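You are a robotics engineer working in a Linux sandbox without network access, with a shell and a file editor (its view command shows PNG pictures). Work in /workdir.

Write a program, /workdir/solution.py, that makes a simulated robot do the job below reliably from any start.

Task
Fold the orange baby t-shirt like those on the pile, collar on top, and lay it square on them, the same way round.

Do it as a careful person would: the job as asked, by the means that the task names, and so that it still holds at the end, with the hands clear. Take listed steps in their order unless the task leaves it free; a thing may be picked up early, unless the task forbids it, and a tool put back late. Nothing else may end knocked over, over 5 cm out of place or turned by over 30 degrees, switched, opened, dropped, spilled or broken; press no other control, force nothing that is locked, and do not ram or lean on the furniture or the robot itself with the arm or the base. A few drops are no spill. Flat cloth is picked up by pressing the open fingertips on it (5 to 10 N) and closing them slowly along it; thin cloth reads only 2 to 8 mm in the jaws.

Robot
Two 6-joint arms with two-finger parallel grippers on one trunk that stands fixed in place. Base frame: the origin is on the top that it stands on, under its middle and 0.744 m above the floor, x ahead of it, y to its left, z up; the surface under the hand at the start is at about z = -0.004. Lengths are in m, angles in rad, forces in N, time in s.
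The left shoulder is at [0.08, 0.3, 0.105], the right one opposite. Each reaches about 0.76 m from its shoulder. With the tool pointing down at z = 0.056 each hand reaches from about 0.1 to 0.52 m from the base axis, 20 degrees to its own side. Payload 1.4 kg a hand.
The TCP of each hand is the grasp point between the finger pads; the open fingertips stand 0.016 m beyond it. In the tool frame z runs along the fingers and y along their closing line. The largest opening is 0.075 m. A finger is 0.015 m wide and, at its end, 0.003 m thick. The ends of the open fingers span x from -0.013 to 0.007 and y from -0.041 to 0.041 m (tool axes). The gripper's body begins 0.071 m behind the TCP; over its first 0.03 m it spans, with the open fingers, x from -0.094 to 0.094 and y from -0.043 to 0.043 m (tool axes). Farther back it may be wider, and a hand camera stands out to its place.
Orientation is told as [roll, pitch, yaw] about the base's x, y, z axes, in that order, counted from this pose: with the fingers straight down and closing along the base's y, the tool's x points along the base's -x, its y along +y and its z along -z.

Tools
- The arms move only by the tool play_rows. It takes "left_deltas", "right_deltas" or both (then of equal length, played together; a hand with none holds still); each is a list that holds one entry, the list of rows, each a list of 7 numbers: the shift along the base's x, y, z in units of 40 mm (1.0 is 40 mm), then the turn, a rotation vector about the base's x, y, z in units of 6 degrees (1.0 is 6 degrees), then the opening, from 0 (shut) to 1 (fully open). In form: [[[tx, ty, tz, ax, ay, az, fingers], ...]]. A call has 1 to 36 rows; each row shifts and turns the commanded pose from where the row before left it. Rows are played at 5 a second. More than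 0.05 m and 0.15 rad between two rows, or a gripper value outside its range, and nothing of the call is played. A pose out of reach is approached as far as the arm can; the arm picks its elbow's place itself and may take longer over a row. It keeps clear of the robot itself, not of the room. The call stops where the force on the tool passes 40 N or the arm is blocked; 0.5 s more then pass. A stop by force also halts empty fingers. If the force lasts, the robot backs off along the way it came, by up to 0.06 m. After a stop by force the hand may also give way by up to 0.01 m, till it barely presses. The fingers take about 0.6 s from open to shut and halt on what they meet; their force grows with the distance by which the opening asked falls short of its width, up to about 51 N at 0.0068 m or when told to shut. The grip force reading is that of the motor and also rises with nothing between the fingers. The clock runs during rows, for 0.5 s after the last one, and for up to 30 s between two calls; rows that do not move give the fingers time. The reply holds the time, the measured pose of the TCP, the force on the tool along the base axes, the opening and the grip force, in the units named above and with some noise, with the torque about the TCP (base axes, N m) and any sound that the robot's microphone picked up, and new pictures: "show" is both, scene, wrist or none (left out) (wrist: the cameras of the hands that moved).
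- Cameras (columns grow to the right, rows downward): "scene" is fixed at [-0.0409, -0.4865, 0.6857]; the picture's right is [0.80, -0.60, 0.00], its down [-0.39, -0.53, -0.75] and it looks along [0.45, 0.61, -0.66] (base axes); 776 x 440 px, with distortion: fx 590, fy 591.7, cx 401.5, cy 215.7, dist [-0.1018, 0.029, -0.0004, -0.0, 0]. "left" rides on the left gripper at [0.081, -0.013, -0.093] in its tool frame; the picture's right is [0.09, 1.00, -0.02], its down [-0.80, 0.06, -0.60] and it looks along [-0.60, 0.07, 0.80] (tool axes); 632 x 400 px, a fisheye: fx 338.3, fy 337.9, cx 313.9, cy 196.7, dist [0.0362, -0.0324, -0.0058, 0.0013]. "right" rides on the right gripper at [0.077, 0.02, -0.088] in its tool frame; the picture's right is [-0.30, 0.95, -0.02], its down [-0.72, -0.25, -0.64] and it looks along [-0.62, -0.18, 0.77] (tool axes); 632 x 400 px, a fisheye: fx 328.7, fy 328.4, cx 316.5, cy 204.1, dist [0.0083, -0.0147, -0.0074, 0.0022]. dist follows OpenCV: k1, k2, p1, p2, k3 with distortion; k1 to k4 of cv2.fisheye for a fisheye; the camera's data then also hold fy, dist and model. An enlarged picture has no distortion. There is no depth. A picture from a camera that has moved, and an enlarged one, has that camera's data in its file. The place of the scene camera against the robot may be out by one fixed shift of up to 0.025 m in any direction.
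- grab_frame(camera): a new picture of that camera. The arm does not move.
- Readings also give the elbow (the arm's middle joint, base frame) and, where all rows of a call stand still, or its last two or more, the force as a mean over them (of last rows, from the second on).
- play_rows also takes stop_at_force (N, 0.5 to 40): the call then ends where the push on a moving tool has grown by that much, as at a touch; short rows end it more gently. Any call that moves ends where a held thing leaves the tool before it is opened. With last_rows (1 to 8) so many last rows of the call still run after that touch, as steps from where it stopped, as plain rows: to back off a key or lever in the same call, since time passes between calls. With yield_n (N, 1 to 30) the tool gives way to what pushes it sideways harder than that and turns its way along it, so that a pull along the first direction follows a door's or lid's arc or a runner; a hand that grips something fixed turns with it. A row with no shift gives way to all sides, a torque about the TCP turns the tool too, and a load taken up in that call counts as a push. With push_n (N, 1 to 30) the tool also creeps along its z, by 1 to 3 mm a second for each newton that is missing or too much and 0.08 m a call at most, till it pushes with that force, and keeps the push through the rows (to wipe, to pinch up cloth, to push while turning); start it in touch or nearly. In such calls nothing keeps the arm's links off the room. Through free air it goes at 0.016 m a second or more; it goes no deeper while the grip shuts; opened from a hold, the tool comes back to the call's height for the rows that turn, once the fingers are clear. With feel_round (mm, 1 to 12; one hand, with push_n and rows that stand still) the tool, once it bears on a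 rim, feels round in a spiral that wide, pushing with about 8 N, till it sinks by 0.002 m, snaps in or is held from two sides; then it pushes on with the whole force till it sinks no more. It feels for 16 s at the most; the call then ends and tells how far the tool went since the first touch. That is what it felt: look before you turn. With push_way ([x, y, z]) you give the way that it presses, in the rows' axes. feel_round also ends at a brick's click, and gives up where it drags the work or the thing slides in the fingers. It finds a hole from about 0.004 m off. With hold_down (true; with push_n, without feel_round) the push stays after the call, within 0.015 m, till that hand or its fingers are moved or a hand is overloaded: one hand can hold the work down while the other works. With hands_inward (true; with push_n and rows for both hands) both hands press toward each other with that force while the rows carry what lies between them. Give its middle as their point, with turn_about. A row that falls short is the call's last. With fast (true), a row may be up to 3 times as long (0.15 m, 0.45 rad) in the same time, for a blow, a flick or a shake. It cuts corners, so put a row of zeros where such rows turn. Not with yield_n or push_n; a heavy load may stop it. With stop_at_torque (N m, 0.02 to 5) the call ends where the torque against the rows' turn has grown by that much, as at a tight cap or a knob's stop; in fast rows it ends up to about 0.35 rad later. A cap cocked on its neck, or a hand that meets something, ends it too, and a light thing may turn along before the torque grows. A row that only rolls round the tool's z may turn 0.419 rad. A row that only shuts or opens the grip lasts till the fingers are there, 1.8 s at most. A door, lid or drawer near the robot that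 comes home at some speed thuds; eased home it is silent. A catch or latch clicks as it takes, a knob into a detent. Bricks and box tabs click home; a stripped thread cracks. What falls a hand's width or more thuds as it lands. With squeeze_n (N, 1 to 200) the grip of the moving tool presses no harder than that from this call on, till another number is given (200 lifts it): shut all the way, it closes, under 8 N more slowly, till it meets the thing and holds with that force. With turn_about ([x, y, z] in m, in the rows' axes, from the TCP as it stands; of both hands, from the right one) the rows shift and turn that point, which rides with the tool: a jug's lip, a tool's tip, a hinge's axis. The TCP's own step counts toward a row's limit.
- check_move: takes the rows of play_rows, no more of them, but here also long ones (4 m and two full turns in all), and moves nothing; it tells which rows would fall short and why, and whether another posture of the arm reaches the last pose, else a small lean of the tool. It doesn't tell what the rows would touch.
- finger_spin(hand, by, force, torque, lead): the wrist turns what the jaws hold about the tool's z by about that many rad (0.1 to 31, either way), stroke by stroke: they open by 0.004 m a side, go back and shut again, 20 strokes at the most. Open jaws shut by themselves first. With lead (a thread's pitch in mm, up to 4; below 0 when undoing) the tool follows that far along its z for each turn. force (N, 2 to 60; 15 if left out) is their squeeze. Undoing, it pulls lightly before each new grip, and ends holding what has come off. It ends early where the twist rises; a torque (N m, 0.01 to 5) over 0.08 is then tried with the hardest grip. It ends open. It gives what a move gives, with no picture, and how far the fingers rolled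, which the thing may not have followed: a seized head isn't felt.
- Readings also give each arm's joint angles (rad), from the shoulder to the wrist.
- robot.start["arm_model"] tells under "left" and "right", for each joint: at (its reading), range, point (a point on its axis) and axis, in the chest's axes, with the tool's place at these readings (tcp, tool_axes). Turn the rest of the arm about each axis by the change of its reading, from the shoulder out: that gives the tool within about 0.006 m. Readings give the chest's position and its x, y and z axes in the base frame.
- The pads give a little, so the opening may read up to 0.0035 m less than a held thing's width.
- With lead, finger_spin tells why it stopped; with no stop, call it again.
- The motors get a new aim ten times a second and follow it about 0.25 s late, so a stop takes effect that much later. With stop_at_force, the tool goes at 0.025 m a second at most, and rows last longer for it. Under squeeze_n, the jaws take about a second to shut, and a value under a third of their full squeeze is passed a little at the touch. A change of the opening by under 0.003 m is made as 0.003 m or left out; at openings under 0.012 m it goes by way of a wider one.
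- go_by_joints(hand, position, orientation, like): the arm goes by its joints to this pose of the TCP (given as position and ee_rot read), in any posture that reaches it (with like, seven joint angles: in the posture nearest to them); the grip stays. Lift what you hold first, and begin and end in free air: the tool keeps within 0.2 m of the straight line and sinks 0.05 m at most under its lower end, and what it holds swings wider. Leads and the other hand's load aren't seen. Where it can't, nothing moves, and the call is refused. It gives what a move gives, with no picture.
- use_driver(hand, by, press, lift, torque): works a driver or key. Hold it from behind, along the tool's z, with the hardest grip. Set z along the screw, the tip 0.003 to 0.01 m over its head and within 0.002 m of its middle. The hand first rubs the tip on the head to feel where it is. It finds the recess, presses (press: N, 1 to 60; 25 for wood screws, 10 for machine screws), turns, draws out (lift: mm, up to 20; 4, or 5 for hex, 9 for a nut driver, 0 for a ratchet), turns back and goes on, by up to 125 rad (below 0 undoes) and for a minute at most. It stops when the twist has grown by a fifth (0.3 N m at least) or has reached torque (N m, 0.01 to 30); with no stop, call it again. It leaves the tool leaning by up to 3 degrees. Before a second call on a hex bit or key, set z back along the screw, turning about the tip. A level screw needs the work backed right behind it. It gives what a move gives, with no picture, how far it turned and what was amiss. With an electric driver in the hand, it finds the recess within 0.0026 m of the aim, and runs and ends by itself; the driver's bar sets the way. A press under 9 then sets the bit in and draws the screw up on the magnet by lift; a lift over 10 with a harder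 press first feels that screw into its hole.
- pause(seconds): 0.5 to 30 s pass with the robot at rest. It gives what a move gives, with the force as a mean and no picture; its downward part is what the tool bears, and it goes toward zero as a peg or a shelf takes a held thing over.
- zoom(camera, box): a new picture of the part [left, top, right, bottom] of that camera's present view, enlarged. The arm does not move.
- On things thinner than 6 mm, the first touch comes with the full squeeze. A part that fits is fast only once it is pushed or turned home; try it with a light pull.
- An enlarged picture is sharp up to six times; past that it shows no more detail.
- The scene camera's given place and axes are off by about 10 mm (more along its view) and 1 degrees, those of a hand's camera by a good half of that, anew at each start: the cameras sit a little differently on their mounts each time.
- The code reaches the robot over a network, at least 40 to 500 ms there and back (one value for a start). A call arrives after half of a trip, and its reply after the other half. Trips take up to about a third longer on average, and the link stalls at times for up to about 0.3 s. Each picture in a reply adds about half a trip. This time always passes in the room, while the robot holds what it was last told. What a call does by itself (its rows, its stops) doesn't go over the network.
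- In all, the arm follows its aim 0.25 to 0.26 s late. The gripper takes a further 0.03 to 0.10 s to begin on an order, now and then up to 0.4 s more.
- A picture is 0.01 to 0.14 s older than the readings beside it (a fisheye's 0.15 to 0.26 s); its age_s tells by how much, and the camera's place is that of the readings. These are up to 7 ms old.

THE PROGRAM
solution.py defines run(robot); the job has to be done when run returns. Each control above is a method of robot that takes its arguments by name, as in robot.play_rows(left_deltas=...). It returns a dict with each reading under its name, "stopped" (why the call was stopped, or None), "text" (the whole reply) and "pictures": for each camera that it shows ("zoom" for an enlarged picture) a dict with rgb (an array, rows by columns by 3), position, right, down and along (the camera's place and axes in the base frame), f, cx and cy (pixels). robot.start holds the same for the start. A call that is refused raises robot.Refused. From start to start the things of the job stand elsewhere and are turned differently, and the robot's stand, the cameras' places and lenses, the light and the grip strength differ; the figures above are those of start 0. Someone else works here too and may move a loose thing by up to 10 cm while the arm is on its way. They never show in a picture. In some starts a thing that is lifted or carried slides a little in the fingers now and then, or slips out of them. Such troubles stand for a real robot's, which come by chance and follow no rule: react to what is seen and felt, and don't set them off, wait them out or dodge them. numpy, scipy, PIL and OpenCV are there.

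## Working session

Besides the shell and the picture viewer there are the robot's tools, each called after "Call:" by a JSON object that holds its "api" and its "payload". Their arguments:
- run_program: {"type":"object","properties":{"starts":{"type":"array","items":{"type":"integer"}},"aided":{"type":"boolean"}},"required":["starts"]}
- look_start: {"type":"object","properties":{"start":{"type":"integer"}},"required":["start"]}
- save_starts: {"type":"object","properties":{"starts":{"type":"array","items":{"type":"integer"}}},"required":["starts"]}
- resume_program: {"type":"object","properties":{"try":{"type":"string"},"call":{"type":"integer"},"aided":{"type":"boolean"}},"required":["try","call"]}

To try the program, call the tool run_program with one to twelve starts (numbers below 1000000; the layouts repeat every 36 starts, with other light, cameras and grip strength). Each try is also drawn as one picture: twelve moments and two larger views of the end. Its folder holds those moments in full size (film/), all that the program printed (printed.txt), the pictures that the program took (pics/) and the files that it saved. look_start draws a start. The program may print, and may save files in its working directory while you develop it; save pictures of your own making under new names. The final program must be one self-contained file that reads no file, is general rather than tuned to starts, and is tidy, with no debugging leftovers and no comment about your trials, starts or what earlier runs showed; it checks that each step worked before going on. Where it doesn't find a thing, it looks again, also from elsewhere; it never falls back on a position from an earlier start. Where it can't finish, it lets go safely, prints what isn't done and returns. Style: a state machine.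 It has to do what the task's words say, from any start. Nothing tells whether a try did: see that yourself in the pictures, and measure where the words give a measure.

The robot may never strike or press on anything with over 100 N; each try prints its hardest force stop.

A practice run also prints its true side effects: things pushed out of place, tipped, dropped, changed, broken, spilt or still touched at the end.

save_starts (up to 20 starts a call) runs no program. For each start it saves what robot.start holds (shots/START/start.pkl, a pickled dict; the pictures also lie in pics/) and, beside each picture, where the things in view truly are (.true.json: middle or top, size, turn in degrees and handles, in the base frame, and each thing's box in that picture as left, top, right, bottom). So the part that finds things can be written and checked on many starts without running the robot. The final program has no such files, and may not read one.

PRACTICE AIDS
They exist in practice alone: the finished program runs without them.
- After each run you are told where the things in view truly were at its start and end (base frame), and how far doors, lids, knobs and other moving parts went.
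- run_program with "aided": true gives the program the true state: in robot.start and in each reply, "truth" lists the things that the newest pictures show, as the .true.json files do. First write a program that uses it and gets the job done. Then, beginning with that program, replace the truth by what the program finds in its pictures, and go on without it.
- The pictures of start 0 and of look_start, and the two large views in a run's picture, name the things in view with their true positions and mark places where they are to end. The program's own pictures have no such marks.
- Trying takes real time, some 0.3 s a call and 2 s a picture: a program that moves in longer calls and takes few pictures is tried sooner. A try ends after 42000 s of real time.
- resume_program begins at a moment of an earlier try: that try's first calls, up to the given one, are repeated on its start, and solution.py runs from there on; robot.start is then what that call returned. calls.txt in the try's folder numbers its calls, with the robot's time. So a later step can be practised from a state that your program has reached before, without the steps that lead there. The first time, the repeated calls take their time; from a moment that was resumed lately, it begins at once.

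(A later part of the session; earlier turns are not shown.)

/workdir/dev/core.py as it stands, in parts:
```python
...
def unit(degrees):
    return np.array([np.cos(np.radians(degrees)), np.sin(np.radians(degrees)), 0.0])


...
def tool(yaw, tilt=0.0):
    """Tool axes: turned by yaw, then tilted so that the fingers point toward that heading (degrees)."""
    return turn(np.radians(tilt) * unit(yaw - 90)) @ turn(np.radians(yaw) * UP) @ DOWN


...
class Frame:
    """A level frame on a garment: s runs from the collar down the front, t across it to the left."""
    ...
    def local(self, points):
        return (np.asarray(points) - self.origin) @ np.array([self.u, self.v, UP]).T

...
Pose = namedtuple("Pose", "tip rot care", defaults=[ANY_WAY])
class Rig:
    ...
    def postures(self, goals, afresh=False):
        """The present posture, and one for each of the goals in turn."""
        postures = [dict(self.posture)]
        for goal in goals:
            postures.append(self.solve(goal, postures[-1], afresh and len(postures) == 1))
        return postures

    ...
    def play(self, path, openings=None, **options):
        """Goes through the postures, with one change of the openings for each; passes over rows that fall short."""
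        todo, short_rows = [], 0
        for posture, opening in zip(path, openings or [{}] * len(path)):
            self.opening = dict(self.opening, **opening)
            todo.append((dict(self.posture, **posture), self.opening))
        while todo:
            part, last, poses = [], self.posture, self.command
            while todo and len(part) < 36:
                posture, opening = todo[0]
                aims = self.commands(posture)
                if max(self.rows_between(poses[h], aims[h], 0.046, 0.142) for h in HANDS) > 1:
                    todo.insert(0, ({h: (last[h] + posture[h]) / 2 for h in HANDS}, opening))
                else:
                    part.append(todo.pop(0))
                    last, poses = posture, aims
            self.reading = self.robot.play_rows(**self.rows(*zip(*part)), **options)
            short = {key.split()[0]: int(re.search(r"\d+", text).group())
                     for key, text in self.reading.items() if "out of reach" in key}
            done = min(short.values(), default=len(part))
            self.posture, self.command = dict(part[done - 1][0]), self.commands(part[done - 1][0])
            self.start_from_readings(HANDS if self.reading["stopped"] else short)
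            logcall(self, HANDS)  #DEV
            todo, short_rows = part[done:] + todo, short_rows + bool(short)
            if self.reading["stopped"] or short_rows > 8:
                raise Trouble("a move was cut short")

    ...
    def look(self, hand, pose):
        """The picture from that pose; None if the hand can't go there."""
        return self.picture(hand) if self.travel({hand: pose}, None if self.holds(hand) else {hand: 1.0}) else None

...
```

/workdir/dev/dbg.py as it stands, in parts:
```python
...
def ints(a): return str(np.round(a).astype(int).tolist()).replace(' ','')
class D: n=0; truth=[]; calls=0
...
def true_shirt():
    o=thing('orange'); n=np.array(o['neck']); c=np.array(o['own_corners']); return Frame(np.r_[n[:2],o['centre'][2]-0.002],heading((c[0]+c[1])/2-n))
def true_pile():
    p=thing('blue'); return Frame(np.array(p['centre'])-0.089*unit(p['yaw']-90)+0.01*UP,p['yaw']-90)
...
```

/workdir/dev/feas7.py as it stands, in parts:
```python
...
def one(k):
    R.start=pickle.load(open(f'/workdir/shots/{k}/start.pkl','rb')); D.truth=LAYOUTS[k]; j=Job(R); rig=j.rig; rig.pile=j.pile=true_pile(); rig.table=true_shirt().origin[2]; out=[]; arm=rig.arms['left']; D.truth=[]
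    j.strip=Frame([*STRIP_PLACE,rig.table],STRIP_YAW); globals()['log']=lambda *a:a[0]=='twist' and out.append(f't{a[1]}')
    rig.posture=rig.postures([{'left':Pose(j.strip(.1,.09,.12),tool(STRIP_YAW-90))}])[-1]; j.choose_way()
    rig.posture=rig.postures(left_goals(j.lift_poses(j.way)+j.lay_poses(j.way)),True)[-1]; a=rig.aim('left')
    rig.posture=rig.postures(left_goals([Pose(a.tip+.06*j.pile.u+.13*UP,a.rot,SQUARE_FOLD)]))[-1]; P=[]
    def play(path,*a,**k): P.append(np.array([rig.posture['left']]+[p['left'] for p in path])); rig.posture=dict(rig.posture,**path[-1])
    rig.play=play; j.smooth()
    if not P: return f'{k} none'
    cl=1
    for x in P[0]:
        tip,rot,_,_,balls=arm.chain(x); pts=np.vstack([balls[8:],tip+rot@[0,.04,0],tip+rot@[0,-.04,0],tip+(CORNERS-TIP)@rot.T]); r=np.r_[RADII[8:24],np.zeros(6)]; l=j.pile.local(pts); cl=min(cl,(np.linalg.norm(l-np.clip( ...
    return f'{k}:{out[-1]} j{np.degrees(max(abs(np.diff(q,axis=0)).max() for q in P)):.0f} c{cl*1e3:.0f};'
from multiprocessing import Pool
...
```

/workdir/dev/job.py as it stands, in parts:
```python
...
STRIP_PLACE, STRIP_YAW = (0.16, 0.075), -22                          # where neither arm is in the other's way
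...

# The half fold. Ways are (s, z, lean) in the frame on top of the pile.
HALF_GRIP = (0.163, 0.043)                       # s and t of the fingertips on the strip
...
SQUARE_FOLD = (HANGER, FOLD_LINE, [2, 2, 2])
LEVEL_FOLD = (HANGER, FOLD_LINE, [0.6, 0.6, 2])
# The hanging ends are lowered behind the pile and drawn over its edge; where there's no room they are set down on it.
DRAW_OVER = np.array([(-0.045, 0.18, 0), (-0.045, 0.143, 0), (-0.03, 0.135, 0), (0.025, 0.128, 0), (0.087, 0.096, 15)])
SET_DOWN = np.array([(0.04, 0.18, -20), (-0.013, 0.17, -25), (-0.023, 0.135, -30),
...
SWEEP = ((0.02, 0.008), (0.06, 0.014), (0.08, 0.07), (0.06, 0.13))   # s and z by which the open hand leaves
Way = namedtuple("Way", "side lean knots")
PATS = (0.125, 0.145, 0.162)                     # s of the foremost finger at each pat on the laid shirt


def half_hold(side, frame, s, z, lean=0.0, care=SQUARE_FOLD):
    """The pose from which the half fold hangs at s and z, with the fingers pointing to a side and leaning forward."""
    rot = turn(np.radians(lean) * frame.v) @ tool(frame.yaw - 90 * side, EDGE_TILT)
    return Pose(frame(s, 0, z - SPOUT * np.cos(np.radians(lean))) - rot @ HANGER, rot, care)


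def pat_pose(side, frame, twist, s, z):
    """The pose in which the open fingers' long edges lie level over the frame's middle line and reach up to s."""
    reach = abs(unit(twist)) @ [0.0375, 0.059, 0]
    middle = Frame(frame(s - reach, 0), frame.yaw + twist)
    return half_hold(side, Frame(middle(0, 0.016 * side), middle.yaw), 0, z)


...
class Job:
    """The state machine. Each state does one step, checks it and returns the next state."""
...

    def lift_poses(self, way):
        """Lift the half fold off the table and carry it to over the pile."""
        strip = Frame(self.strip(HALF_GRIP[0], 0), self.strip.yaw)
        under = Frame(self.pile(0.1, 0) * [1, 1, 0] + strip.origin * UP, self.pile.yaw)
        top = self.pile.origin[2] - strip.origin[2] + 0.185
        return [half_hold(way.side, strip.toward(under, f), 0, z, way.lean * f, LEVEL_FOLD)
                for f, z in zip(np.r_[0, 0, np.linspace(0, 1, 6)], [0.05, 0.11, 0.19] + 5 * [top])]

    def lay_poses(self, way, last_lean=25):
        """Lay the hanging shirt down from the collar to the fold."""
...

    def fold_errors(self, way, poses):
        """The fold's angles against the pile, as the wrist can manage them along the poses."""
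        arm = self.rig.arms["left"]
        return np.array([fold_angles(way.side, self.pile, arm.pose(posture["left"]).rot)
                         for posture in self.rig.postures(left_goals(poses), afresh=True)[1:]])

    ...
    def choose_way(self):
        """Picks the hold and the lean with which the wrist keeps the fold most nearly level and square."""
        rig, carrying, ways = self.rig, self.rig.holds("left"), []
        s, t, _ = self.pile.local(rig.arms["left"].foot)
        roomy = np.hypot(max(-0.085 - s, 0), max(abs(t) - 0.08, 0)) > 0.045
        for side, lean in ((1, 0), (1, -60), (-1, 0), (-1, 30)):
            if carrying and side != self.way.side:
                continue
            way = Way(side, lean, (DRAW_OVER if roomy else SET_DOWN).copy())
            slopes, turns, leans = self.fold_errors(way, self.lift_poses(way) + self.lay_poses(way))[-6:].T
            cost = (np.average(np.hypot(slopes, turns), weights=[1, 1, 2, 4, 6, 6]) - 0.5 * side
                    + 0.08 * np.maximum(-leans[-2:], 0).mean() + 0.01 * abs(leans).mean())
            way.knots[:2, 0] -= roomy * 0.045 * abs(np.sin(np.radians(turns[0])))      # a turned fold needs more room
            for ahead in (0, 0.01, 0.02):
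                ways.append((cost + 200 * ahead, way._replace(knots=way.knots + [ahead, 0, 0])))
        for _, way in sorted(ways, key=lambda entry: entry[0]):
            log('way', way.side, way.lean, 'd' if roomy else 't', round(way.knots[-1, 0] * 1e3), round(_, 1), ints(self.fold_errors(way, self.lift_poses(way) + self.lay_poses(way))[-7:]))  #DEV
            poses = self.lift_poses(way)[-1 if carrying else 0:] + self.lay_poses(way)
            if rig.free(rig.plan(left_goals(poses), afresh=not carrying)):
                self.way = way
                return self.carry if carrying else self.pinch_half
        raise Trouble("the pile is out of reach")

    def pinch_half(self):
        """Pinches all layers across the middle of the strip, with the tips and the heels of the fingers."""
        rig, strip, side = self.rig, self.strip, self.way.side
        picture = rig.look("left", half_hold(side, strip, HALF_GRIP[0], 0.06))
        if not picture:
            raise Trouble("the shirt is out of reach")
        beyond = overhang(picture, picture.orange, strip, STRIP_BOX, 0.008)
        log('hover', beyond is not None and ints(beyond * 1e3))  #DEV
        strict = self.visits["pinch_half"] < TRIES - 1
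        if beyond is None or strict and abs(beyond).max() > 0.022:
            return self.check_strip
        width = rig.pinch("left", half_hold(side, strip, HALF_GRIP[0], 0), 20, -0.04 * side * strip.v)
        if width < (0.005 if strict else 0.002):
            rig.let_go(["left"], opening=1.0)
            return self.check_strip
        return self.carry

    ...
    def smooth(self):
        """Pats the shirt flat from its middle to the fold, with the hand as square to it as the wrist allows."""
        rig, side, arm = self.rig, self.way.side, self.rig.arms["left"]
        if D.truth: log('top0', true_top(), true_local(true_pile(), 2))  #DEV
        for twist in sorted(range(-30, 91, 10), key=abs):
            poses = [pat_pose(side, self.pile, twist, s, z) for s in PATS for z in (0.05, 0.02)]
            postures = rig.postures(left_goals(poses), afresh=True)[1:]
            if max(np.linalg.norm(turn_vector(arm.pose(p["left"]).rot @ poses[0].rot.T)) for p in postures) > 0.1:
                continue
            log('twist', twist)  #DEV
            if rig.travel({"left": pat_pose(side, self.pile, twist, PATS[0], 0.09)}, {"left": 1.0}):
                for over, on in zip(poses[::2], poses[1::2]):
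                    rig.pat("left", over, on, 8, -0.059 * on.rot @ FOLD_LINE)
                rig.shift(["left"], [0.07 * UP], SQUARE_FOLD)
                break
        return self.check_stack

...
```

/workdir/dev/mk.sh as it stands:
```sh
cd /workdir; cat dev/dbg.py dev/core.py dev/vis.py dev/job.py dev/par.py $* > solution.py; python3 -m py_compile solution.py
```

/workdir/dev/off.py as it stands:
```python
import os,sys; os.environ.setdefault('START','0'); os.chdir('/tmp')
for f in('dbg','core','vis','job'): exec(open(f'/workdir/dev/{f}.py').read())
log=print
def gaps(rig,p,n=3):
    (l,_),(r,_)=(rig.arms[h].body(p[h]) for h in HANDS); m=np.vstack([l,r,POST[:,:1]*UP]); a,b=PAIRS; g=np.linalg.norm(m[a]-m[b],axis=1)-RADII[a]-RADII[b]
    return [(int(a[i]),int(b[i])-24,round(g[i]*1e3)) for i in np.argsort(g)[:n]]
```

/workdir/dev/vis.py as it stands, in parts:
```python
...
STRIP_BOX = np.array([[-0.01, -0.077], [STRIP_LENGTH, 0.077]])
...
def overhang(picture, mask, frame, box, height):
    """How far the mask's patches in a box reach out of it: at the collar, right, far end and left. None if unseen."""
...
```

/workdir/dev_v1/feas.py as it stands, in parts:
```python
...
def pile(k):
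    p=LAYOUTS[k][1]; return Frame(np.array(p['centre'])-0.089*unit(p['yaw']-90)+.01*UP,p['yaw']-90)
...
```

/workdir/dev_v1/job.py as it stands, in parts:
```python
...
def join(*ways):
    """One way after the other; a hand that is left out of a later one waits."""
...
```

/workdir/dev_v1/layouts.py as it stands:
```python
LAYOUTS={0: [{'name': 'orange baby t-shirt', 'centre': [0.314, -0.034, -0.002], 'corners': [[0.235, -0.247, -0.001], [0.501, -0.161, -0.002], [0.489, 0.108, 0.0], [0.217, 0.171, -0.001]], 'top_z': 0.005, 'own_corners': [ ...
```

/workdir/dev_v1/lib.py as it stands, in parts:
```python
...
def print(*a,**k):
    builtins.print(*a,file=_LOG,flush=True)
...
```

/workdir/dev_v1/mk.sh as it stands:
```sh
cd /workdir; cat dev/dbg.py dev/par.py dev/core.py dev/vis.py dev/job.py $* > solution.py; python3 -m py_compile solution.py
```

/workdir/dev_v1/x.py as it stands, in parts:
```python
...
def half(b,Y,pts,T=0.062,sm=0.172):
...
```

```bash
cd /workdir; python3 dev/ev.py 058 5 230 | cut -d'|' -f1,2 | sed 's/ sl .* n / n /'; for d in runs/058_*; do echo -n "${d##*start} $(grep -h '^top' $d/log.txt | cut -d' ' -f2 | tr '\n' ' ');"; done
```

```text
579(3) 1 0 d 87 146,134,117 w 7.1 seen [3,-4,2,-8] | hem -68,-14 -78,19 n -86,0 c 6,3 top 29 pe [-12,4,0,1]
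617(5) 1 0 t 102 159,148,133 w 8.5 seen [-3,11,5,-5] | hem -57,-54 -70,38 n -78,2 c 14,-3 top 34 pe [-9,10,-5,0]
619(7) -1 0 d 87 146,143,139 w 9.0 seen [3,-4,2,-2] | hem -66,-28 -70,33 n -83,6 c 10,1 top 30 pe [-1,9,-6,0]
623(11) 1 -60 d 87 156,143,126 w 6.6 seen [-15,5,14,-11] | hem -55,-39 -53,40 n -73,-2 c 23,-5 top 38 pe [5,3,-4,0]
624(12) 1 0 t 102 142,135,126 w 6.6 seen [-3,2,5,-11] | hem -34,-43 -74,14 n -79,14 c 13,2 top 32 pe [-8,-5,-5,1]
630(18) 1 0 d 87 140,135,128 w 6.8 seen [-3,-4,5,-8] | hem -74,-7 -81,12 n -74,-7 c 10,2 top 31 pe [-10,-3,-6,2]
631(19) 1 -60 d 87 149,137,121 w 7.5 seen [6,-4,5,-14] | hem -53,-21 -67,22 n -91,4 c 9,-3 top 33 pe [-4,4,-4,1] blue[0,-2,0,1]
632(20) -1 0 t 102 157,146,132 w 7.1 seen [-9,-1,8,-2] | hem -60,-36 -57,32 n -71,-1 c 20,3 top 26 pe [-7,3,-5,-1]
634(22) 1 0 t 102 150,140,126 w 7.4 seen [-6,5,11,-8] | hem -52,-39 -69,14 n -74,6 c 16,1 top 31 pe [-3,0,-9,0]
636(24) 1 -60 d 87 150,146,140 w 6.3 seen [-12,8,20,-2] | hem -51,-53 -71,39 n -64,-16 c 26,-4 top 34 pe [5,7,-10,1]
579 [35,14] [29,12] ;617 [46,14] [34,12] ;619 [40,14] [31,12] ;623 [36,14] [38,13] ;624 [35,13] [32,11] ;630 [34,15] [31,13] ;631 [34,13] [33,12] ;632 [32,13] [26,11] ;634 [37,15] [32,12] ;636 [35,12] [34,11] ;
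```

View /workdir/dev/m.png

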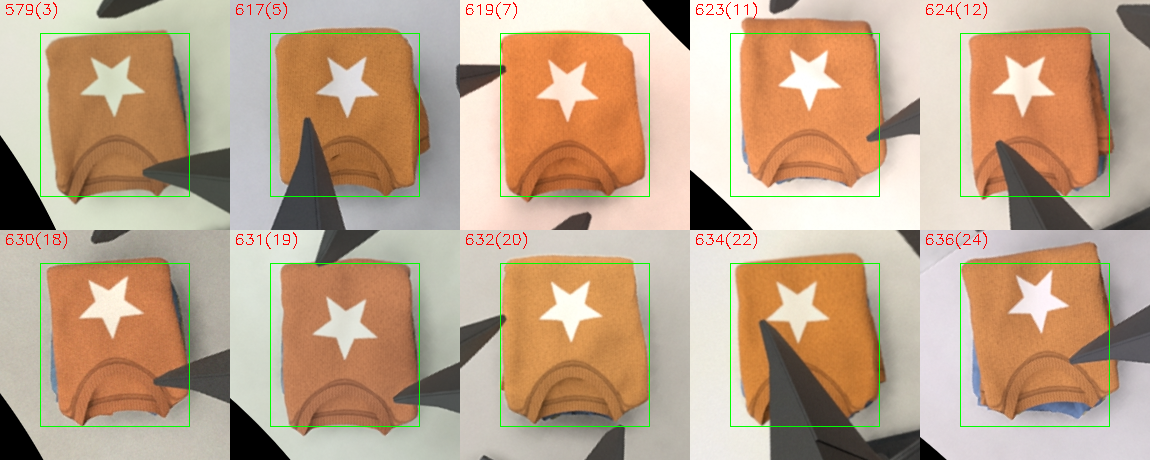

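```bash
cd /workdir && rm -rf dev_v5; mkdir dev_v5; cp dev/{core,vis,job,par,dbg}.py dev_v5/; python3 - <<'E'
F={f:open(f'dev/{f}.py').read() for f in ('core','vis','job')}
def rep(a,b):
    hit=[f for f in F if a in F[f]]; assert len(hit)==1 and F[hit[0]].count(a)==1,a
    F[hit[0]]=F[hit[0]].replace(a,b)
def between(f,a,b): s=F[f]; i=s.index(a); return s[i:s.index(b,i)]
rep('Ways are (s, z, lean) in the frame on top of the pile.','Ways are (s, t toward the fingertips, z, lean) in the frame on top of the pile.')
rep(between('job','DRAW_OVER = np','SWEEP = '),'''DRAW_OVER = np.array([(-0.045, 0, 0.18, 0), (-0.045, 0, 0.143, 0), (-0.03, 0, 0.135, 0),
                      (0.025, 0, 0.128, 0), (0.087, 0, 0.096, 15)])
SET_DOWN = np.array([(0.04, 0.011, 0.18, -20), (-0.013, 0.011, 0.17, -25), (-0.023, 0.008, 0.135, -30),
                     (0.042, 0, 0.11, -25), (0.102, 0, 0.063, 0)])
# Where the fold is let go: s and z for each lean of the hand.
LAY_END = np.array([(0.133, 0.06, -80), (0.139, 0.04, -40), (0.14, 0.022, 0), (0.13, 0.03, 40), (0.116, 0.045, 80)])
LAY_TURN = -2                                    # makes up for the pinched shoulder, which stays a little wider
''')
rep(between('job','        poses = []\n        for s, z, lean in way.knots','    def fold_errors'),'''        last_s, last_z = (np.interp(way.lean + last_lean, LAY_END[:, 2], LAY_END[:, i]) for i in (0, 1))
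        poses = []
        for s, t, z, lean in [*way.knots, (last_s, 0, last_z, last_lean)]:
            frame = Frame(self.pile(s, way.side * t), self.pile.yaw + LAY_TURN)
            care = LEVEL_FOLD if z > 0.175 or s < -0.04 else SQUARE_FOLD         # square once it touches the pile
            poses.append(half_hold(way.side, frame, 0, z, way.lean + lean, care))
        return poses

''')
rep('way.knots + [ahead, 0, 0]','way.knots + [ahead, 0, 0, 0]')
for f in F: open(f'dev/{f}.py','w').write(F[f])
E
bash dev/mk.sh; sed -i "s|return f'{k}:{out\[-1\]}|return f'{k}:{j.way.side},{j.way.lean},{j.way.knots[-1,0]*1e3:.0f} {out[-1]}|" dev/feas7.py; python3 dev/feas7.py
```

```text
0:-1,30,87 t0 j9 c50; 1:1,0,87 t10 j9 c50; 2:1,0,87 t0 j10 c50; 3:1,0,87 t20 j9 c50; 4:1,0,87 t0 j9 c50; 5:-1,30,102 t0 j9 c50; 6:1,0,87 t0 j10 c50; 7:-1,30,87 t0 j10 c50; 8:1,0,87 t0 j11 c50; 9:1,0,87 t0 j9 c50; 10:1,-60,87 t30 j9 c50; 11:1,-60,87 t60 j9 c50; 12:1,0,102 t0 j9 c50; 13:-1,30,87 t0 j9 c50; 14:1,0,87 t10 j10 c50; 15:1,0,87 t10 j9 c50; 16:1,0,87 t30 j9 c50; 17:1,0,87 t0 j10 c50; 18:1,0,87 t60 j10 c50; 19:1,-60,87 t30 j9 c50; 20:-1,30,87 t0 j10 c50; 21:1,0,102 t0 j8 c50; 22:1,0,102 t0 j10 c50; 23:1,0,87 t0 j10 c50; 24:1,-60,87 t50 j11 c50; 25:1,0,87 t0 j9 c50; 26:1,0,87 t20 j8 c50; 27:1,0,87 t0 j10 c50; 28:-1,30,87 t0 j10 c50; 29:1,0,87 t0 j9 c47; 30:1,0,87 t0 j10 c50; 31:1,-60,87 t40 j9 c50; 32:1,0,87 t0 j9 c50; 33:1,0,87 t10 j10 c49; 34:-1,30,87 t0 j9 c50; 35:1,0,87 t0 j9 c50;
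```

Call:
{"api": "run_program", "payload": {"starts": [653,660,669,670,696,706,668,659,672,679,666,671], "aided": true}}

```text
start 653: the program ran to its end; ended at 158 s after 89 calls; force stops 0; side effects: none; picture: runs/059_start653/film.png
truly, at the start (base frame, m): orange baby t-shirt middle [0.323, 0.02, -0.003], its own corners (two of the hem, then the upper outer ends) [[0.506, -0.113, -0.003], [0.503, 0.156, -0.001], [0.233, 0.229, -0.002], [0.237, -0.189, -0.002]], the middle of its top edge [0.162, 0.019, -0.003], 100% lying open; folded blue baby t-shirt middle [0.248, 0.405, 0.045], turned 122.0 degrees; folded yellow baby t-shirt middle [0.248, 0.399, 0.025], turned 123.0 degrees; folded green baby t-shirt middle [0.25, 0.406, 0.005], turned 120.0 degrees
truly, at the end (base frame, m): orange baby t-shirt middle [0.262, 0.411, 0.068], its own corners (two of the hem, then the upper outer ends) [[0.23, 0.334, 0.062], [0.173, 0.409, 0.064], [0.276, 0.382, 0.07], [0.211, 0.404, 0.065]], the middle of its top edge [0.182, 0.368, 0.057], 29% lying open; folded blue baby t-shirt middle [0.248, 0.405, 0.045], turned 122.0 degrees; folded yellow baby t-shirt middle [0.248, 0.399, 0.025], turned 123.0 degrees
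The shirt is folded and lies on the pile.

start 660: the program ran to its end; ended at 157 s after 89 calls; force stops 0; side effects: none; picture: runs/059_start660/film.png
truly, at the start (base frame, m): orange baby t-shirt middle [0.292, -0.086, -0.007], its own corners (two of the hem, then the upper outer ends) [[0.48, -0.213, -0.007], [0.468, 0.056, -0.005], [0.196, 0.119, -0.007], [0.214, -0.298, -0.006]], the middle of its top edge [0.131, -0.093, -0.008], 100% lying open; folded blue baby t-shirt middle [0.269, 0.312, 0.041], turned 64.0 degrees; folded yellow baby t-shirt middle [0.266, 0.318, 0.021], turned 65.0 degrees; folded green baby t-shirt middle [0.273, 0.319, 0.0], turned 62.0 degrees
truly, at the end (base frame, m): orange baby t-shirt middle [0.281, 0.307, 0.062], its own corners (two of the hem, then the upper outer ends) [[0.198, 0.307, 0.06], [0.222, 0.379, 0.057], [0.251, 0.287, 0.064], [0.263, 0.338, 0.06]], the middle of its top edge [0.2, 0.345, 0.055], 30% lying open; folded blue baby t-shirt middle [0.269, 0.312, 0.041], turned 64.0 degrees; folded yellow baby t-shirt middle [0.266, 0.318, 0.021], turned 65.0 degrees; folded green baby t-shirt middle [0.273, 0.319, 0.0], turned 62.0 degrees
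The shirt is folded and lies on the pile.

start 669: the program ran to its end; ended at 172 s after 89 calls; force stops 0; side effects: none; picture: runs/059_start669/film.png
truly, at the start (base frame, m): orange baby t-shirt middle [0.286, 0.005, -0.002], its own corners (two of the hem, then the upper outer ends) [[0.41, -0.185, -0.002], [0.503, 0.068, 0.0], [0.276, 0.231, -0.001], [0.132, -0.161, -0.001]], the middle of its top edge [0.135, 0.06, -0.002], 100% lying open; folded blue baby t-shirt middle [0.246, 0.398, 0.046], turned 108.0 degrees; folded yellow baby t-shirt middle [0.244, 0.388, 0.026], turned 110.0 degrees; folded green baby t-shirt middle [0.247, 0.396, 0.006], turned 107.0 degrees
truly, at the end (base frame, m): orange baby t-shirt middle [0.259, 0.404, 0.067], its own corners (two of the hem, then the upper outer ends) [[0.201, 0.332, 0.06], [0.169, 0.396, 0.064], [0.259, 0.34, 0.067], [0.219, 0.432, 0.069]], the middle of its top edge [0.17, 0.386, 0.064], 28% lying open; folded blue baby t-shirt middle [0.246, 0.398, 0.046], turned 108.0 degrees
The shirt is folded and lies on the pile.

start 670: the program ran to its end; ended at 163 s after 89 calls; force stops 0; side effects: none; picture: runs/059_start670/film.png
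truly, at the start (base frame, m): orange baby t-shirt middle [0.255, -0.032, -0.002], its own corners (two of the hem, then the upper outer ends) [[0.466, -0.116, -0.003], [0.397, 0.145, 0.0], [0.117, 0.148, -0.002], [0.224, -0.257, -0.002]], the middle of its top edge [0.1, -0.073, -0.003], 100% lying open; folded blue baby t-shirt middle [0.238, 0.324, 0.045], turned 77.0 degrees; folded yellow baby t-shirt middle [0.234, 0.329, 0.025], turned 78.0 degrees; folded green baby t-shirt middle [0.241, 0.334, 0.005], turned 75.0 degrees
truly, at the end (base frame, m): orange baby t-shirt middle [0.249, 0.321, 0.068], its own corners (two of the hem, then the upper outer ends) [[0.18, 0.308, 0.066], [0.174, 0.362, 0.061], [0.232, 0.277, 0.065], [0.216, 0.375, 0.07]], the middle of its top edge [0.164, 0.352, 0.057], 26% lying open; folded blue baby t-shirt middle [0.238, 0.324, 0.045], turned 77.0 degrees
The shirt is folded and lies on the pile.

start 696: the program ran to its end; ended at 174 s after 89 calls; force stops 0; side effects: none; picture: runs/059_start696/film.png
truly, at the start (base frame, m): orange baby t-shirt middle [0.292, -0.086, -0.007], its own corners (two of the hem, then the upper outer ends) [[0.48, -0.213, -0.007], [0.468, 0.056, -0.005], [0.196, 0.119, -0.007], [0.214, -0.298, -0.006]], the middle of its top edge [0.131, -0.093, -0.008], 100% lying open; folded blue baby t-shirt middle [0.269, 0.312, 0.041], turned 64.0 degrees; folded yellow baby t-shirt middle [0.266, 0.318, 0.021], turned 65.0 degrees; folded green baby t-shirt middle [0.273, 0.319, 0.0], turned 62.0 degrees
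truly, at the end (base frame, m): orange baby t-shirt middle [0.282, 0.309, 0.063], its own corners (two of the hem, then the upper outer ends) [[0.194, 0.306, 0.057], [0.225, 0.373, 0.056], [0.259, 0.278, 0.065], [0.266, 0.332, 0.062]], the middle of its top edge [0.206, 0.354, 0.052], 27% lying open; folded blue baby t-shirt middle [0.269, 0.312, 0.041], turned 64.0 degrees; folded yellow baby t-shirt middle [0.266, 0.318, 0.021], turned 65.0 degrees; folded green baby t-shirt middle [0.273, 0.319, 0.0], turned 62.0 degrees
The shirt is folded and lies on the pile.

start 706: the program ran to its end; ended at 173 s after 89 calls; force stops 0; side effects: none; picture: runs/059_start706/film.png
truly, at the start (base frame, m): orange baby t-shirt middle [0.255, -0.032, -0.002], its own corners (two of the hem, then the upper outer ends) [[0.466, -0.116, -0.003], [0.397, 0.145, 0.0], [0.117, 0.148, -0.002], [0.224, -0.257, -0.002]], the middle of its top edge [0.1, -0.073, -0.003], 100% lying open; folded blue baby t-shirt middle [0.238, 0.324, 0.045], turned 77.0 degrees; folded yellow baby t-shirt middle [0.234, 0.329, 0.025], turned 78.0 degrees; folded green baby t-shirt middle [0.241, 0.334, 0.005], turned 75.0 degrees
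truly, at the end (base frame, m): orange baby t-shirt middle [0.253, 0.323, 0.067], its own corners (two of the hem, then the upper outer ends) [[0.16, 0.297, 0.066], [0.177, 0.376, 0.065], [0.239, 0.281, 0.068], [0.226, 0.371, 0.069]], the middle of its top edge [0.166, 0.348, 0.061], 28% lying open
The shirt is folded and lies on the pile.

start 668: the program ran to its end; ended at 166 s after 90 calls; force stops 0; side effects: none; picture: runs/059_start668/film.png
truly, at the start (base frame, m): orange baby t-shirt middle [0.323, -0.058, -0.008], its own corners (two of the hem, then the upper outer ends) [[0.522, -0.166, -0.008], [0.484, 0.101, -0.006], [0.206, 0.137, -0.007], [0.265, -0.277, -0.007]], the middle of its top edge [0.163, -0.081, -0.008], 100% lying open; folded blue baby t-shirt middle [0.281, 0.366, 0.04], turned 119.0 degrees; folded yellow baby t-shirt middle [0.282, 0.363, 0.02], turned 120.0 degrees; folded green baby t-shirt middle [0.283, 0.369, 0.0], turned 117.0 degrees
truly, at the end (base frame, m): orange baby t-shirt middle [0.288, 0.376, 0.062], its own corners (two of the hem, then the upper outer ends) [[0.235, 0.304, 0.058], [0.202, 0.366, 0.055], [0.315, 0.325, 0.062], [0.231, 0.389, 0.064]], the middle of its top edge [0.203, 0.337, 0.052], 27% lying open; folded blue baby t-shirt middle [0.281, 0.366, 0.04], turned 119.0 degrees; folded yellow baby t-shirt middle [0.282, 0.363, 0.02], turned 120.0 degrees
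The shirt is folded and lies on the pile.

start 659: the program ran to its end; ended at 181 s after 90 calls; force stops 0; side effects: none; picture: runs/059_start659/film.png
truly, at the start (base frame, m): orange baby t-shirt middle [0.373, 0.111, -0.004], its own corners (two of the hem, then the upper outer ends) [[0.553, -0.027, -0.005], [0.557, 0.242, -0.002], [0.289, 0.322, -0.004], [0.282, -0.096, -0.004]], the middle of its top edge [0.212, 0.114, -0.005], 100% lying open; folded blue baby t-shirt middle [0.328, 0.557, 0.043], turned 51.0 degrees; folded yellow baby t-shirt middle [0.324, 0.555, 0.023], turned 52.0 degrees; folded green baby t-shirt middle [0.332, 0.555, 0.003], turned 49.0 degrees
truly, at the end (base frame, m): orange baby t-shirt middle [0.342, 0.551, 0.066], its own corners (two of the hem, then the upper outer ends) [[0.262, 0.576, 0.06], [0.309, 0.631, 0.058], [0.334, 0.502, 0.062], [0.324, 0.616, 0.068]], the middle of its top edge [0.266, 0.613, 0.055], 28% lying open
The shirt is folded and lies on the pile.

start 672: the program ran to its end; ended at 161 s after 95 calls; force stops 0; side effects: none; picture: runs/059_start672/film.png
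truly, at the start (base frame, m): orange baby t-shirt middle [0.258, 0.062, -0.001], its own corners (two of the hem, then the upper outer ends) [[0.361, -0.139, -0.001], [0.48, 0.102, 0.001], [0.272, 0.289, 0.0], [0.086, -0.086, 0.0]], the middle of its top edge [0.113, 0.134, -0.002], 100% lying open; folded blue baby t-shirt middle [0.559, 0.287, 0.047], turned 16.0 degrees; folded yellow baby t-shirt middle [0.555, 0.288, 0.027], turned 17.0 degrees; folded green baby t-shirt middle [0.562, 0.283, 0.007], turned 15.0 degrees
truly, at the end (base frame, m): orange baby t-shirt middle [0.559, 0.271, 0.068], its own corners (two of the hem, then the upper outer ends) [[0.488, 0.341, 0.065], [0.59, 0.375, 0.066], [0.525, 0.251, 0.066], [0.58, 0.308, 0.067]], the middle of its top edge [0.529, 0.354, 0.061], 29% lying open; folded blue baby t-shirt middle [0.559, 0.287, 0.047], turned 16.0 degrees; folded yellow baby t-shirt middle [0.555, 0.288, 0.027], turned 17.0 degrees; folded green baby t-shirt middle [0.562, 0.283, 0.007], turned 15.0 degrees
The shirt is folded and lies on the pile.

start 679: the program ran to its end; ended at 168 s after 93 calls; force stops 0; side effects: none; picture: runs/059_start679/film.png
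truly, at the start (base frame, m): orange baby t-shirt middle [0.284, 0.16, 0.001], its own corners (two of the hem, then the upper outer ends) [[0.471, 0.032, 0.001], [0.462, 0.301, 0.003], [0.19, 0.366, 0.002], [0.204, -0.052, 0.002]], the middle of its top edge [0.124, 0.155, 0.0], 100% lying open; folded blue baby t-shirt middle [0.289, 0.557, 0.049], turned 72.0 degrees; folded yellow baby t-shirt middle [0.284, 0.56, 0.029], turned 73.0 degrees; folded green baby t-shirt middle [0.292, 0.563, 0.009], turned 70.0 degrees
truly, at the end (base frame, m): orange baby t-shirt middle [0.297, 0.561, 0.071], its own corners (two of the hem, then the upper outer ends) [[0.221, 0.542, 0.066], [0.232, 0.61, 0.064], [0.281, 0.511, 0.068], [0.261, 0.604, 0.072]], the middle of its top edge [0.208, 0.601, 0.059], 28% lying open
The shirt is folded and lies on the pile.

start 666: the program ran to its end; ended at 179 s after 89 calls; force stops 0; side effects: none; picture: runs/059_start666/film.png
truly, at the start (base frame, m): orange baby t-shirt middle [0.266, 0.055, 0.0], its own corners (two of the hem, then the upper outer ends) [[0.425, -0.106, 0.0], [0.466, 0.16, 0.002], [0.211, 0.275, 0.001], [0.147, -0.138, 0.001]], the middle of its top edge [0.107, 0.08, 0.0], 100% lying open; folded blue baby t-shirt middle [0.204, 0.494, 0.048], turned 57.0 degrees; folded yellow baby t-shirt middle [0.201, 0.492, 0.028], turned 58.0 degrees; folded green baby t-shirt middle [0.209, 0.493, 0.008], turned 56.0 degrees
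truly, at the end (base frame, m): orange baby t-shirt middle [0.209, 0.491, 0.071], its own corners (two of the hem, then the upper outer ends) [[0.128, 0.522, 0.073], [0.141, 0.543, 0.069], [0.171, 0.449, 0.069], [0.201, 0.535, 0.071]], the middle of its top edge [0.14, 0.535, 0.072], 26% lying open
The shirt is folded and lies on the pile.

start 671: the program ran to its end; ended at 162 s after 89 calls; force stops 0; side effects: none; picture: runs/059_start671/film.png
truly, at the start (base frame, m): orange baby t-shirt middle [0.258, 0.063, 0.002], its own corners (two of the hem, then the upper outer ends) [[0.417, -0.098, 0.002], [0.458, 0.168, 0.004], [0.203, 0.282, 0.003], [0.139, -0.131, 0.003]], the middle of its top edge [0.099, 0.087, 0.001], 100% lying open; folded blue baby t-shirt middle [0.303, 0.398, 0.05], turned 86.0 degrees; folded yellow baby t-shirt middle [0.296, 0.392, 0.03], turned 87.0 degrees; folded green baby t-shirt middle [0.303, 0.399, 0.01], turned 85.0 degrees
truly, at the end (base frame, m): orange baby t-shirt middle [0.303, 0.399, 0.072], its own corners (two of the hem, then the upper outer ends) [[0.224, 0.374, 0.069], [0.217, 0.424, 0.069], [0.296, 0.346, 0.072], [0.28, 0.416, 0.072]], the middle of its top edge [0.213, 0.409, 0.068], 27% lying open; folded blue baby t-shirt middle [0.303, 0.398, 0.05], turned 86.0 degrees; folded yellow baby t-shirt middle [0.296, 0.392, 0.03], turned 87.0 degrees; folded green baby t-shirt middle [0.303, 0.399, 0.01], turned 85.0 degrees
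The shirt is folded and lies on the pile.
```

```bash
cd /workdir && python3 dev/ev.py 059 6 230 | sed 's/ sl .* n / n /'
```

```text
653(5) 1 0 t 102 152,146,138 w 7.1 seen [-6,14,5,-8] | hem -53,-51 -61,43 n -76,4 c 15,-2 top 32 pe [-5,9,-2,0]
659(11) 1 -60 d 87 151,139,122 w 6.0 seen [-3,-4,8,1] | hem -63,-27 -61,46 n -83,5 c 15,4 top 43 pe [7,5,-6,0]
660(12) 1 0 t 102 158,151,141 w 6.5 seen [-6,2,2,-2] | hem -62,-36 -72,40 n -76,-1 c 13,1 top 29 pe [-8,-6,-3,0]
666(18) 1 0 d 87 147,140,131 w 7.7 seen [-6,-4,2,-11] | hem -79,-18 -80,7 n -76,0 c 6,0 top 32 pe [-9,1,-4,1]
668(20) -1 30 d 87 149,144,138 w 8.2 seen [0,-10,2,1] | hem -70,-32 -69,38 n -82,12 c 11,5 top 32 pe [-7,2,1,-1]
669(21) 1 0 t 102 146,138,126 w 7.1 seen [-6,8,5,-11] | hem -63,-49 -74,22 n -76,12 c 14,2 top 31 pe [-3,1,-3,1]
670(22) 1 0 t 102 148,138,125 w 7.1 seen [-3,-4,2,-14] | hem -53,-29 -71,23 n -78,11 c 11,0 top 32 pe [-5,1,-1,-1]
671(23) 1 0 d 87 151,141,129 w 7.5 seen [6,-4,-7,-8] | hem -77,-29 -88,20 n -91,5 c 0,1 top 31 pe [-3,1,-8,2]
672(24) 1 -60 d 87 148,148,149 w 6.4 seen [-12,8,2,-21] | hem -71,-53 -76,54 n -73,-10 c 15,-4 top 34 pe [4,7,-10,0]
679(31) 1 -60 d 87 147,142,135 w 7.0 seen [3,-10,2,-2] | hem -60,-35 -71,33 n -91,17 c 6,6 top 31 pe [-11,0,-1,1]
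696(12) 1 0 t 102 146,138,128 w 6.7 seen [-6,-7,5,-8] | hem -65,-38 -66,36 n -75,10 c 13,3 top 29 pe [-8,-5,-2,1]
706(22) 1 0 t 102 151,149,146 w 8.3 seen [-3,8,2,-5] | hem -70,-44 -71,37 n -76,7 c 15,2 top 29 pe [-4,1,-1,0]
```

View /workdir/dev/m.png

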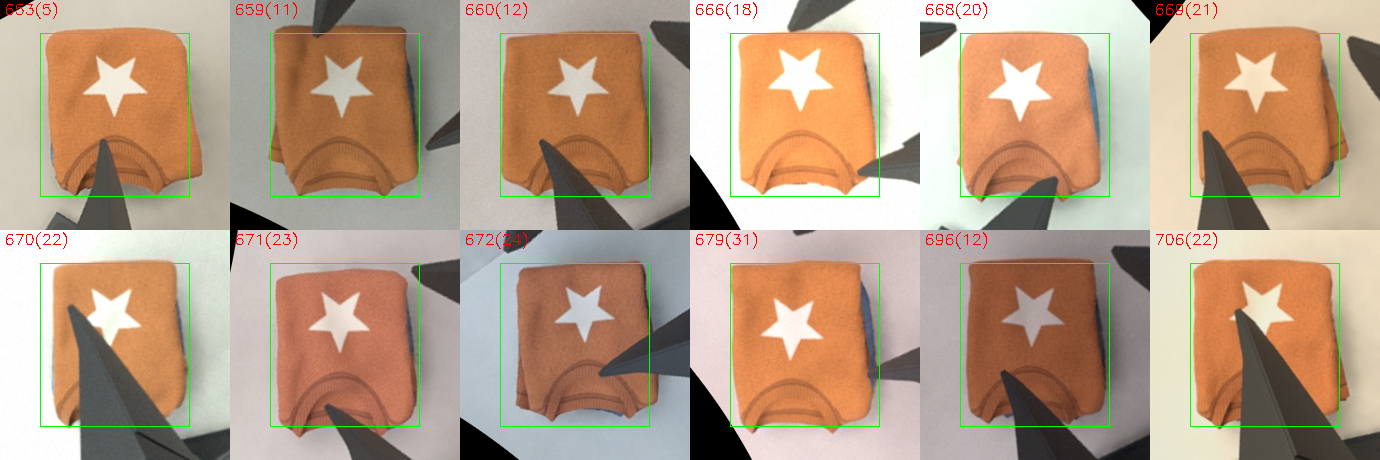

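```bash
cd /workdir && rm -rf dev_v6; mkdir dev_v6; cp dev/{core,vis,job,par,dbg}.py dev_v6/; cat > /tmp/c.py <<'E'
exec(open('/workdir/dev/off.py').read()); exec(open('/workdir/dev/layouts.py').read())
class R:
    def check_move(**k): return dict(text='')
def one(k):
    R.start=pickle.load(open(f'/workdir/shots/{k}/start.pkl','rb')); D.truth=LAYOUTS[k]; j=Job(R); rig=j.rig; P=true_pile(); rig.pile=j.pile=Frame(P(-.005,0,-.004),P.yaw); rig.table=true_shirt().origin[2]; out=[]
    j.strip=Frame([*STRIP_PLACE,rig.table],STRIP_YAW); rig.posture=rig.postures([{'left':Pose(j.strip(.1,.09,.12),tool(STRIP_YAW-90))}])[-1]
    s,t,_=j.pile.local(rig.arms['left'].foot); room=np.hypot(max(-0.085 - s, 0), max(abs(t) - 0.08, 0))
    if room>.055: return ''
    for side,lean in ((1,0),(-1,0),(-1,30)):
        w=Way(side,lean,SET_DOWN); e=j.fold_errors(w,j.lift_poses(w)+j.lay_poses(w))[-6:]; sl,tu,le=e.T
        out.append(f'{k} r{room*1e3:.0f} {side},{lean} c{np.average(np.hypot(sl,tu),weights=[1,1,2,4,6,6])-.5*side+.08*np.maximum(-le[-2:],0).mean()+.01*abs(le).mean():.1f} {ints(e[:5])}\n')
    return ''.join(out)
from multiprocessing import Pool
with Pool(4) as p: print(*p.map(one,range(36)),sep='')
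E
python3 /tmp/c.py
```

```text
5 r36 1,0 c9.7 [[-4,-29,-25],[-20,-29,-27],[-21,-31,-20],[-6,-6,-30],[0,-2,0]]
5 r36 -1,0 c8.3 [[3,21,-28],[18,21,-29],[19,23,-23],[5,1,-30],[0,-2,0]]
5 r36 -1,30 c8.1 [[3,21,-27],[19,21,-28],[20,23,-21],[5,1,-26],[0,-2,9]]
12 r23 1,0 c2.7 [[0,-2,-20],[-6,7,-16],[-6,6,-9],[0,-2,-22],[0,-2,0]]
12 r23 -1,0 c19.0 [[9,60,-10],[46,42,-14],[49,31,-9],[22,10,-25],[1,-2,-12]]
12 r23 -1,30 c18.7 [[8,60,-10],[46,41,-13],[48,30,-9],[22,9,-24],[2,-1,-11]]
20 r46 1,0 c10.4 [[-3,-29,-35],[-31,-31,-23],[-33,-28,-17],[-5,-6,-34],[0,-2,0]]
20 r46 -1,0 c5.1 [[0,1,-29],[16,8,-23],[17,6,-17],[0,-2,-25],[0,-2,0]]
20 r46 -1,30 c5.0 [[1,5,-22],[16,8,-22],[17,6,-17],[0,-2,-4],[0,-2,17]]
21 r28 1,0 c5.3 [[-3,-16,-24],[-15,-13,-29],[-17,-11,-26],[-1,-3,-27],[0,-2,0]]
21 r28 -1,0 c13.8 [[7,40,-17],[24,37,-28],[25,38,-21],[14,7,-29],[0,-2,0]]
21 r28 -1,30 c13.5 [[7,41,-16],[24,37,-27],[26,38,-20],[14,7,-27],[1,-2,1]]
22 r0 1,0 c5.9 [[-11,-11,-20],[-10,9,-35],[-12,13,-33],[-7,-5,-16],[0,-2,0]]
22 r0 -1,0 c22.6 [[15,64,0],[24,60,-19],[22,69,-3],[31,14,-21],[0,-2,-9]]
22 r0 -1,30 c22.5 [[15,64,0],[23,61,-18],[22,70,-2],[30,13,-20],[2,-1,-9]]
```

```bash
cd /workdir && python3 - <<'E'
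F={f:open(f'dev/{f}.py').read() for f in ('core','vis','job')}
def rep(a,b):
    hit=[f for f in F if a in F[f]]; assert len(hit)==1 and F[hit[0]].count(a)==1,a
    F[hit[0]]=F[hit[0]].replace(a,b)
rep('''Way = namedtuple("Way", "side lean knots")
PATS = (0.125, 0.145, 0.162)                     # s of the foremost finger at each pat on the laid shirt
''','''SET_DOWN_SKEW = -1.5                             # of the pinch: a hem that is set down strays toward the wrist
Way = namedtuple("Way", "side lean skew knots")

PATS = ((0.125, 0), (0.145, 0), (0.158, 1), (0.162, -1))             # s of the foremost finger, and toward which side
''')
rep('''def pat_pose(side, frame, twist, s, z):
    """The pose in which the open fingers' long edges lie level over the frame's middle line and reach up to s."""
    reach = abs(unit(twist)) @ [0.0375, 0.059, 0]
    middle = Frame(frame(s - reach, 0), frame.yaw + twist)
''','''def pat_pose(side, frame, twist, s, toward, z):
    """The pose in which the open fingers' long edges lie level and reach up to s; twisted, they go toward a side."""
    along, across, _ = abs(unit(twist))
    middle = Frame(frame(s - 0.0375 * along - 0.059 * across, 0.045 * across * toward), frame.yaw + twist)
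''')
rep('poses = [pat_pose(side, self.pile, twist, s, z) for s in PATS for z in (0.05, 0.02)]','poses = [pat_pose(side, self.pile, twist, *pat, z) for pat in PATS for z in (0.055, 0.02)]')
rep('pat_pose(side, self.pile, twist, PATS[0], 0.09)','pat_pose(side, self.pile, twist, *PATS[0], 0.09)')
rep('''    def lift_poses(self, way):
        """Lift the half fold off the table and carry it to over the pile."""
        strip = Frame(self.strip(HALF_GRIP[0], 0), self.strip.yaw)
''','''    def fold_frame(self, way):
        """The frame on the line at which the strip is folded in half."""
        return Frame(self.strip(HALF_GRIP[0], 0), self.strip.yaw + way.skew)

    def lift_poses(self, way):
        """Lift the half fold off the table and carry it to over the pile."""
        strip = self.fold_frame(way)
''')
rep('way = Way(side, lean, (DRAW_OVER if roomy else SET_DOWN).copy())','way = Way(side, lean, 0 if roomy else side * SET_DOWN_SKEW, (DRAW_OVER if roomy else SET_DOWN).copy())')
rep('''        rig, strip, side = self.rig, self.strip, self.way.side
        picture = rig.look("left", half_hold(side, strip, HALF_GRIP[0], 0.06))''','''        rig, fold, side = self.rig, self.fold_frame(self.way), self.way.side
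        picture = rig.look("left", half_hold(side, fold, 0, 0.06))''')
rep('overhang(picture, picture.orange, strip, STRIP_BOX, 0.008)','overhang(picture, picture.orange, self.strip, STRIP_BOX, 0.008)')
rep('half_hold(side, strip, HALF_GRIP[0], 0), 20, -0.04 * side * strip.v)','half_hold(side, fold, 0, 0), 20, -0.04 * side * fold.v)')
for f in F: open(f'dev/{f}.py','w').write(F[f])
E
bash dev/mk.sh; python3 dev/feas7.py | sed 's/ j[0-9] / /g; s/ j1[01] / /g; s/ c[45][0-9]//g'
```

```text
0:-1,30,87 t0; 1:1,0,87 t10; 2:1,0,87 t0; 3:1,0,87 t20; 4:1,0,87 t0; 5:-1,30,102 t0; 6:1,0,87 t0; 7:-1,30,87 t0; 8:1,0,87 t0; 9:1,0,87 t0; 10:1,-60,87 t30; 11:1,-60,87 t60; 12:1,0,102 t0; 13:-1,30,87 t0; 14:1,0,87 t10; 15:1,0,87 t10; 16:1,0,87 t30; 17:1,0,87 t0; 18:1,0,87 t60; 19:1,-60,87 t30; 20:-1,30,87 t0; 21:1,0,102 t0; 22:1,0,102 t0; 23:1,0,87 t0; 24:1,-60,87 t50 j14; 25:1,0,87 t0; 26:1,0,87 t20; 27:1,0,87 t0; 28:-1,30,87 t0; 29:1,0,87 t0; 30:1,0,87 t0; 31:1,-60,87 t40; 32:1,0,87 t0; 33:1,0,87 t10; 34:-1,30,87 t0; 35:1,0,87 t0;
```

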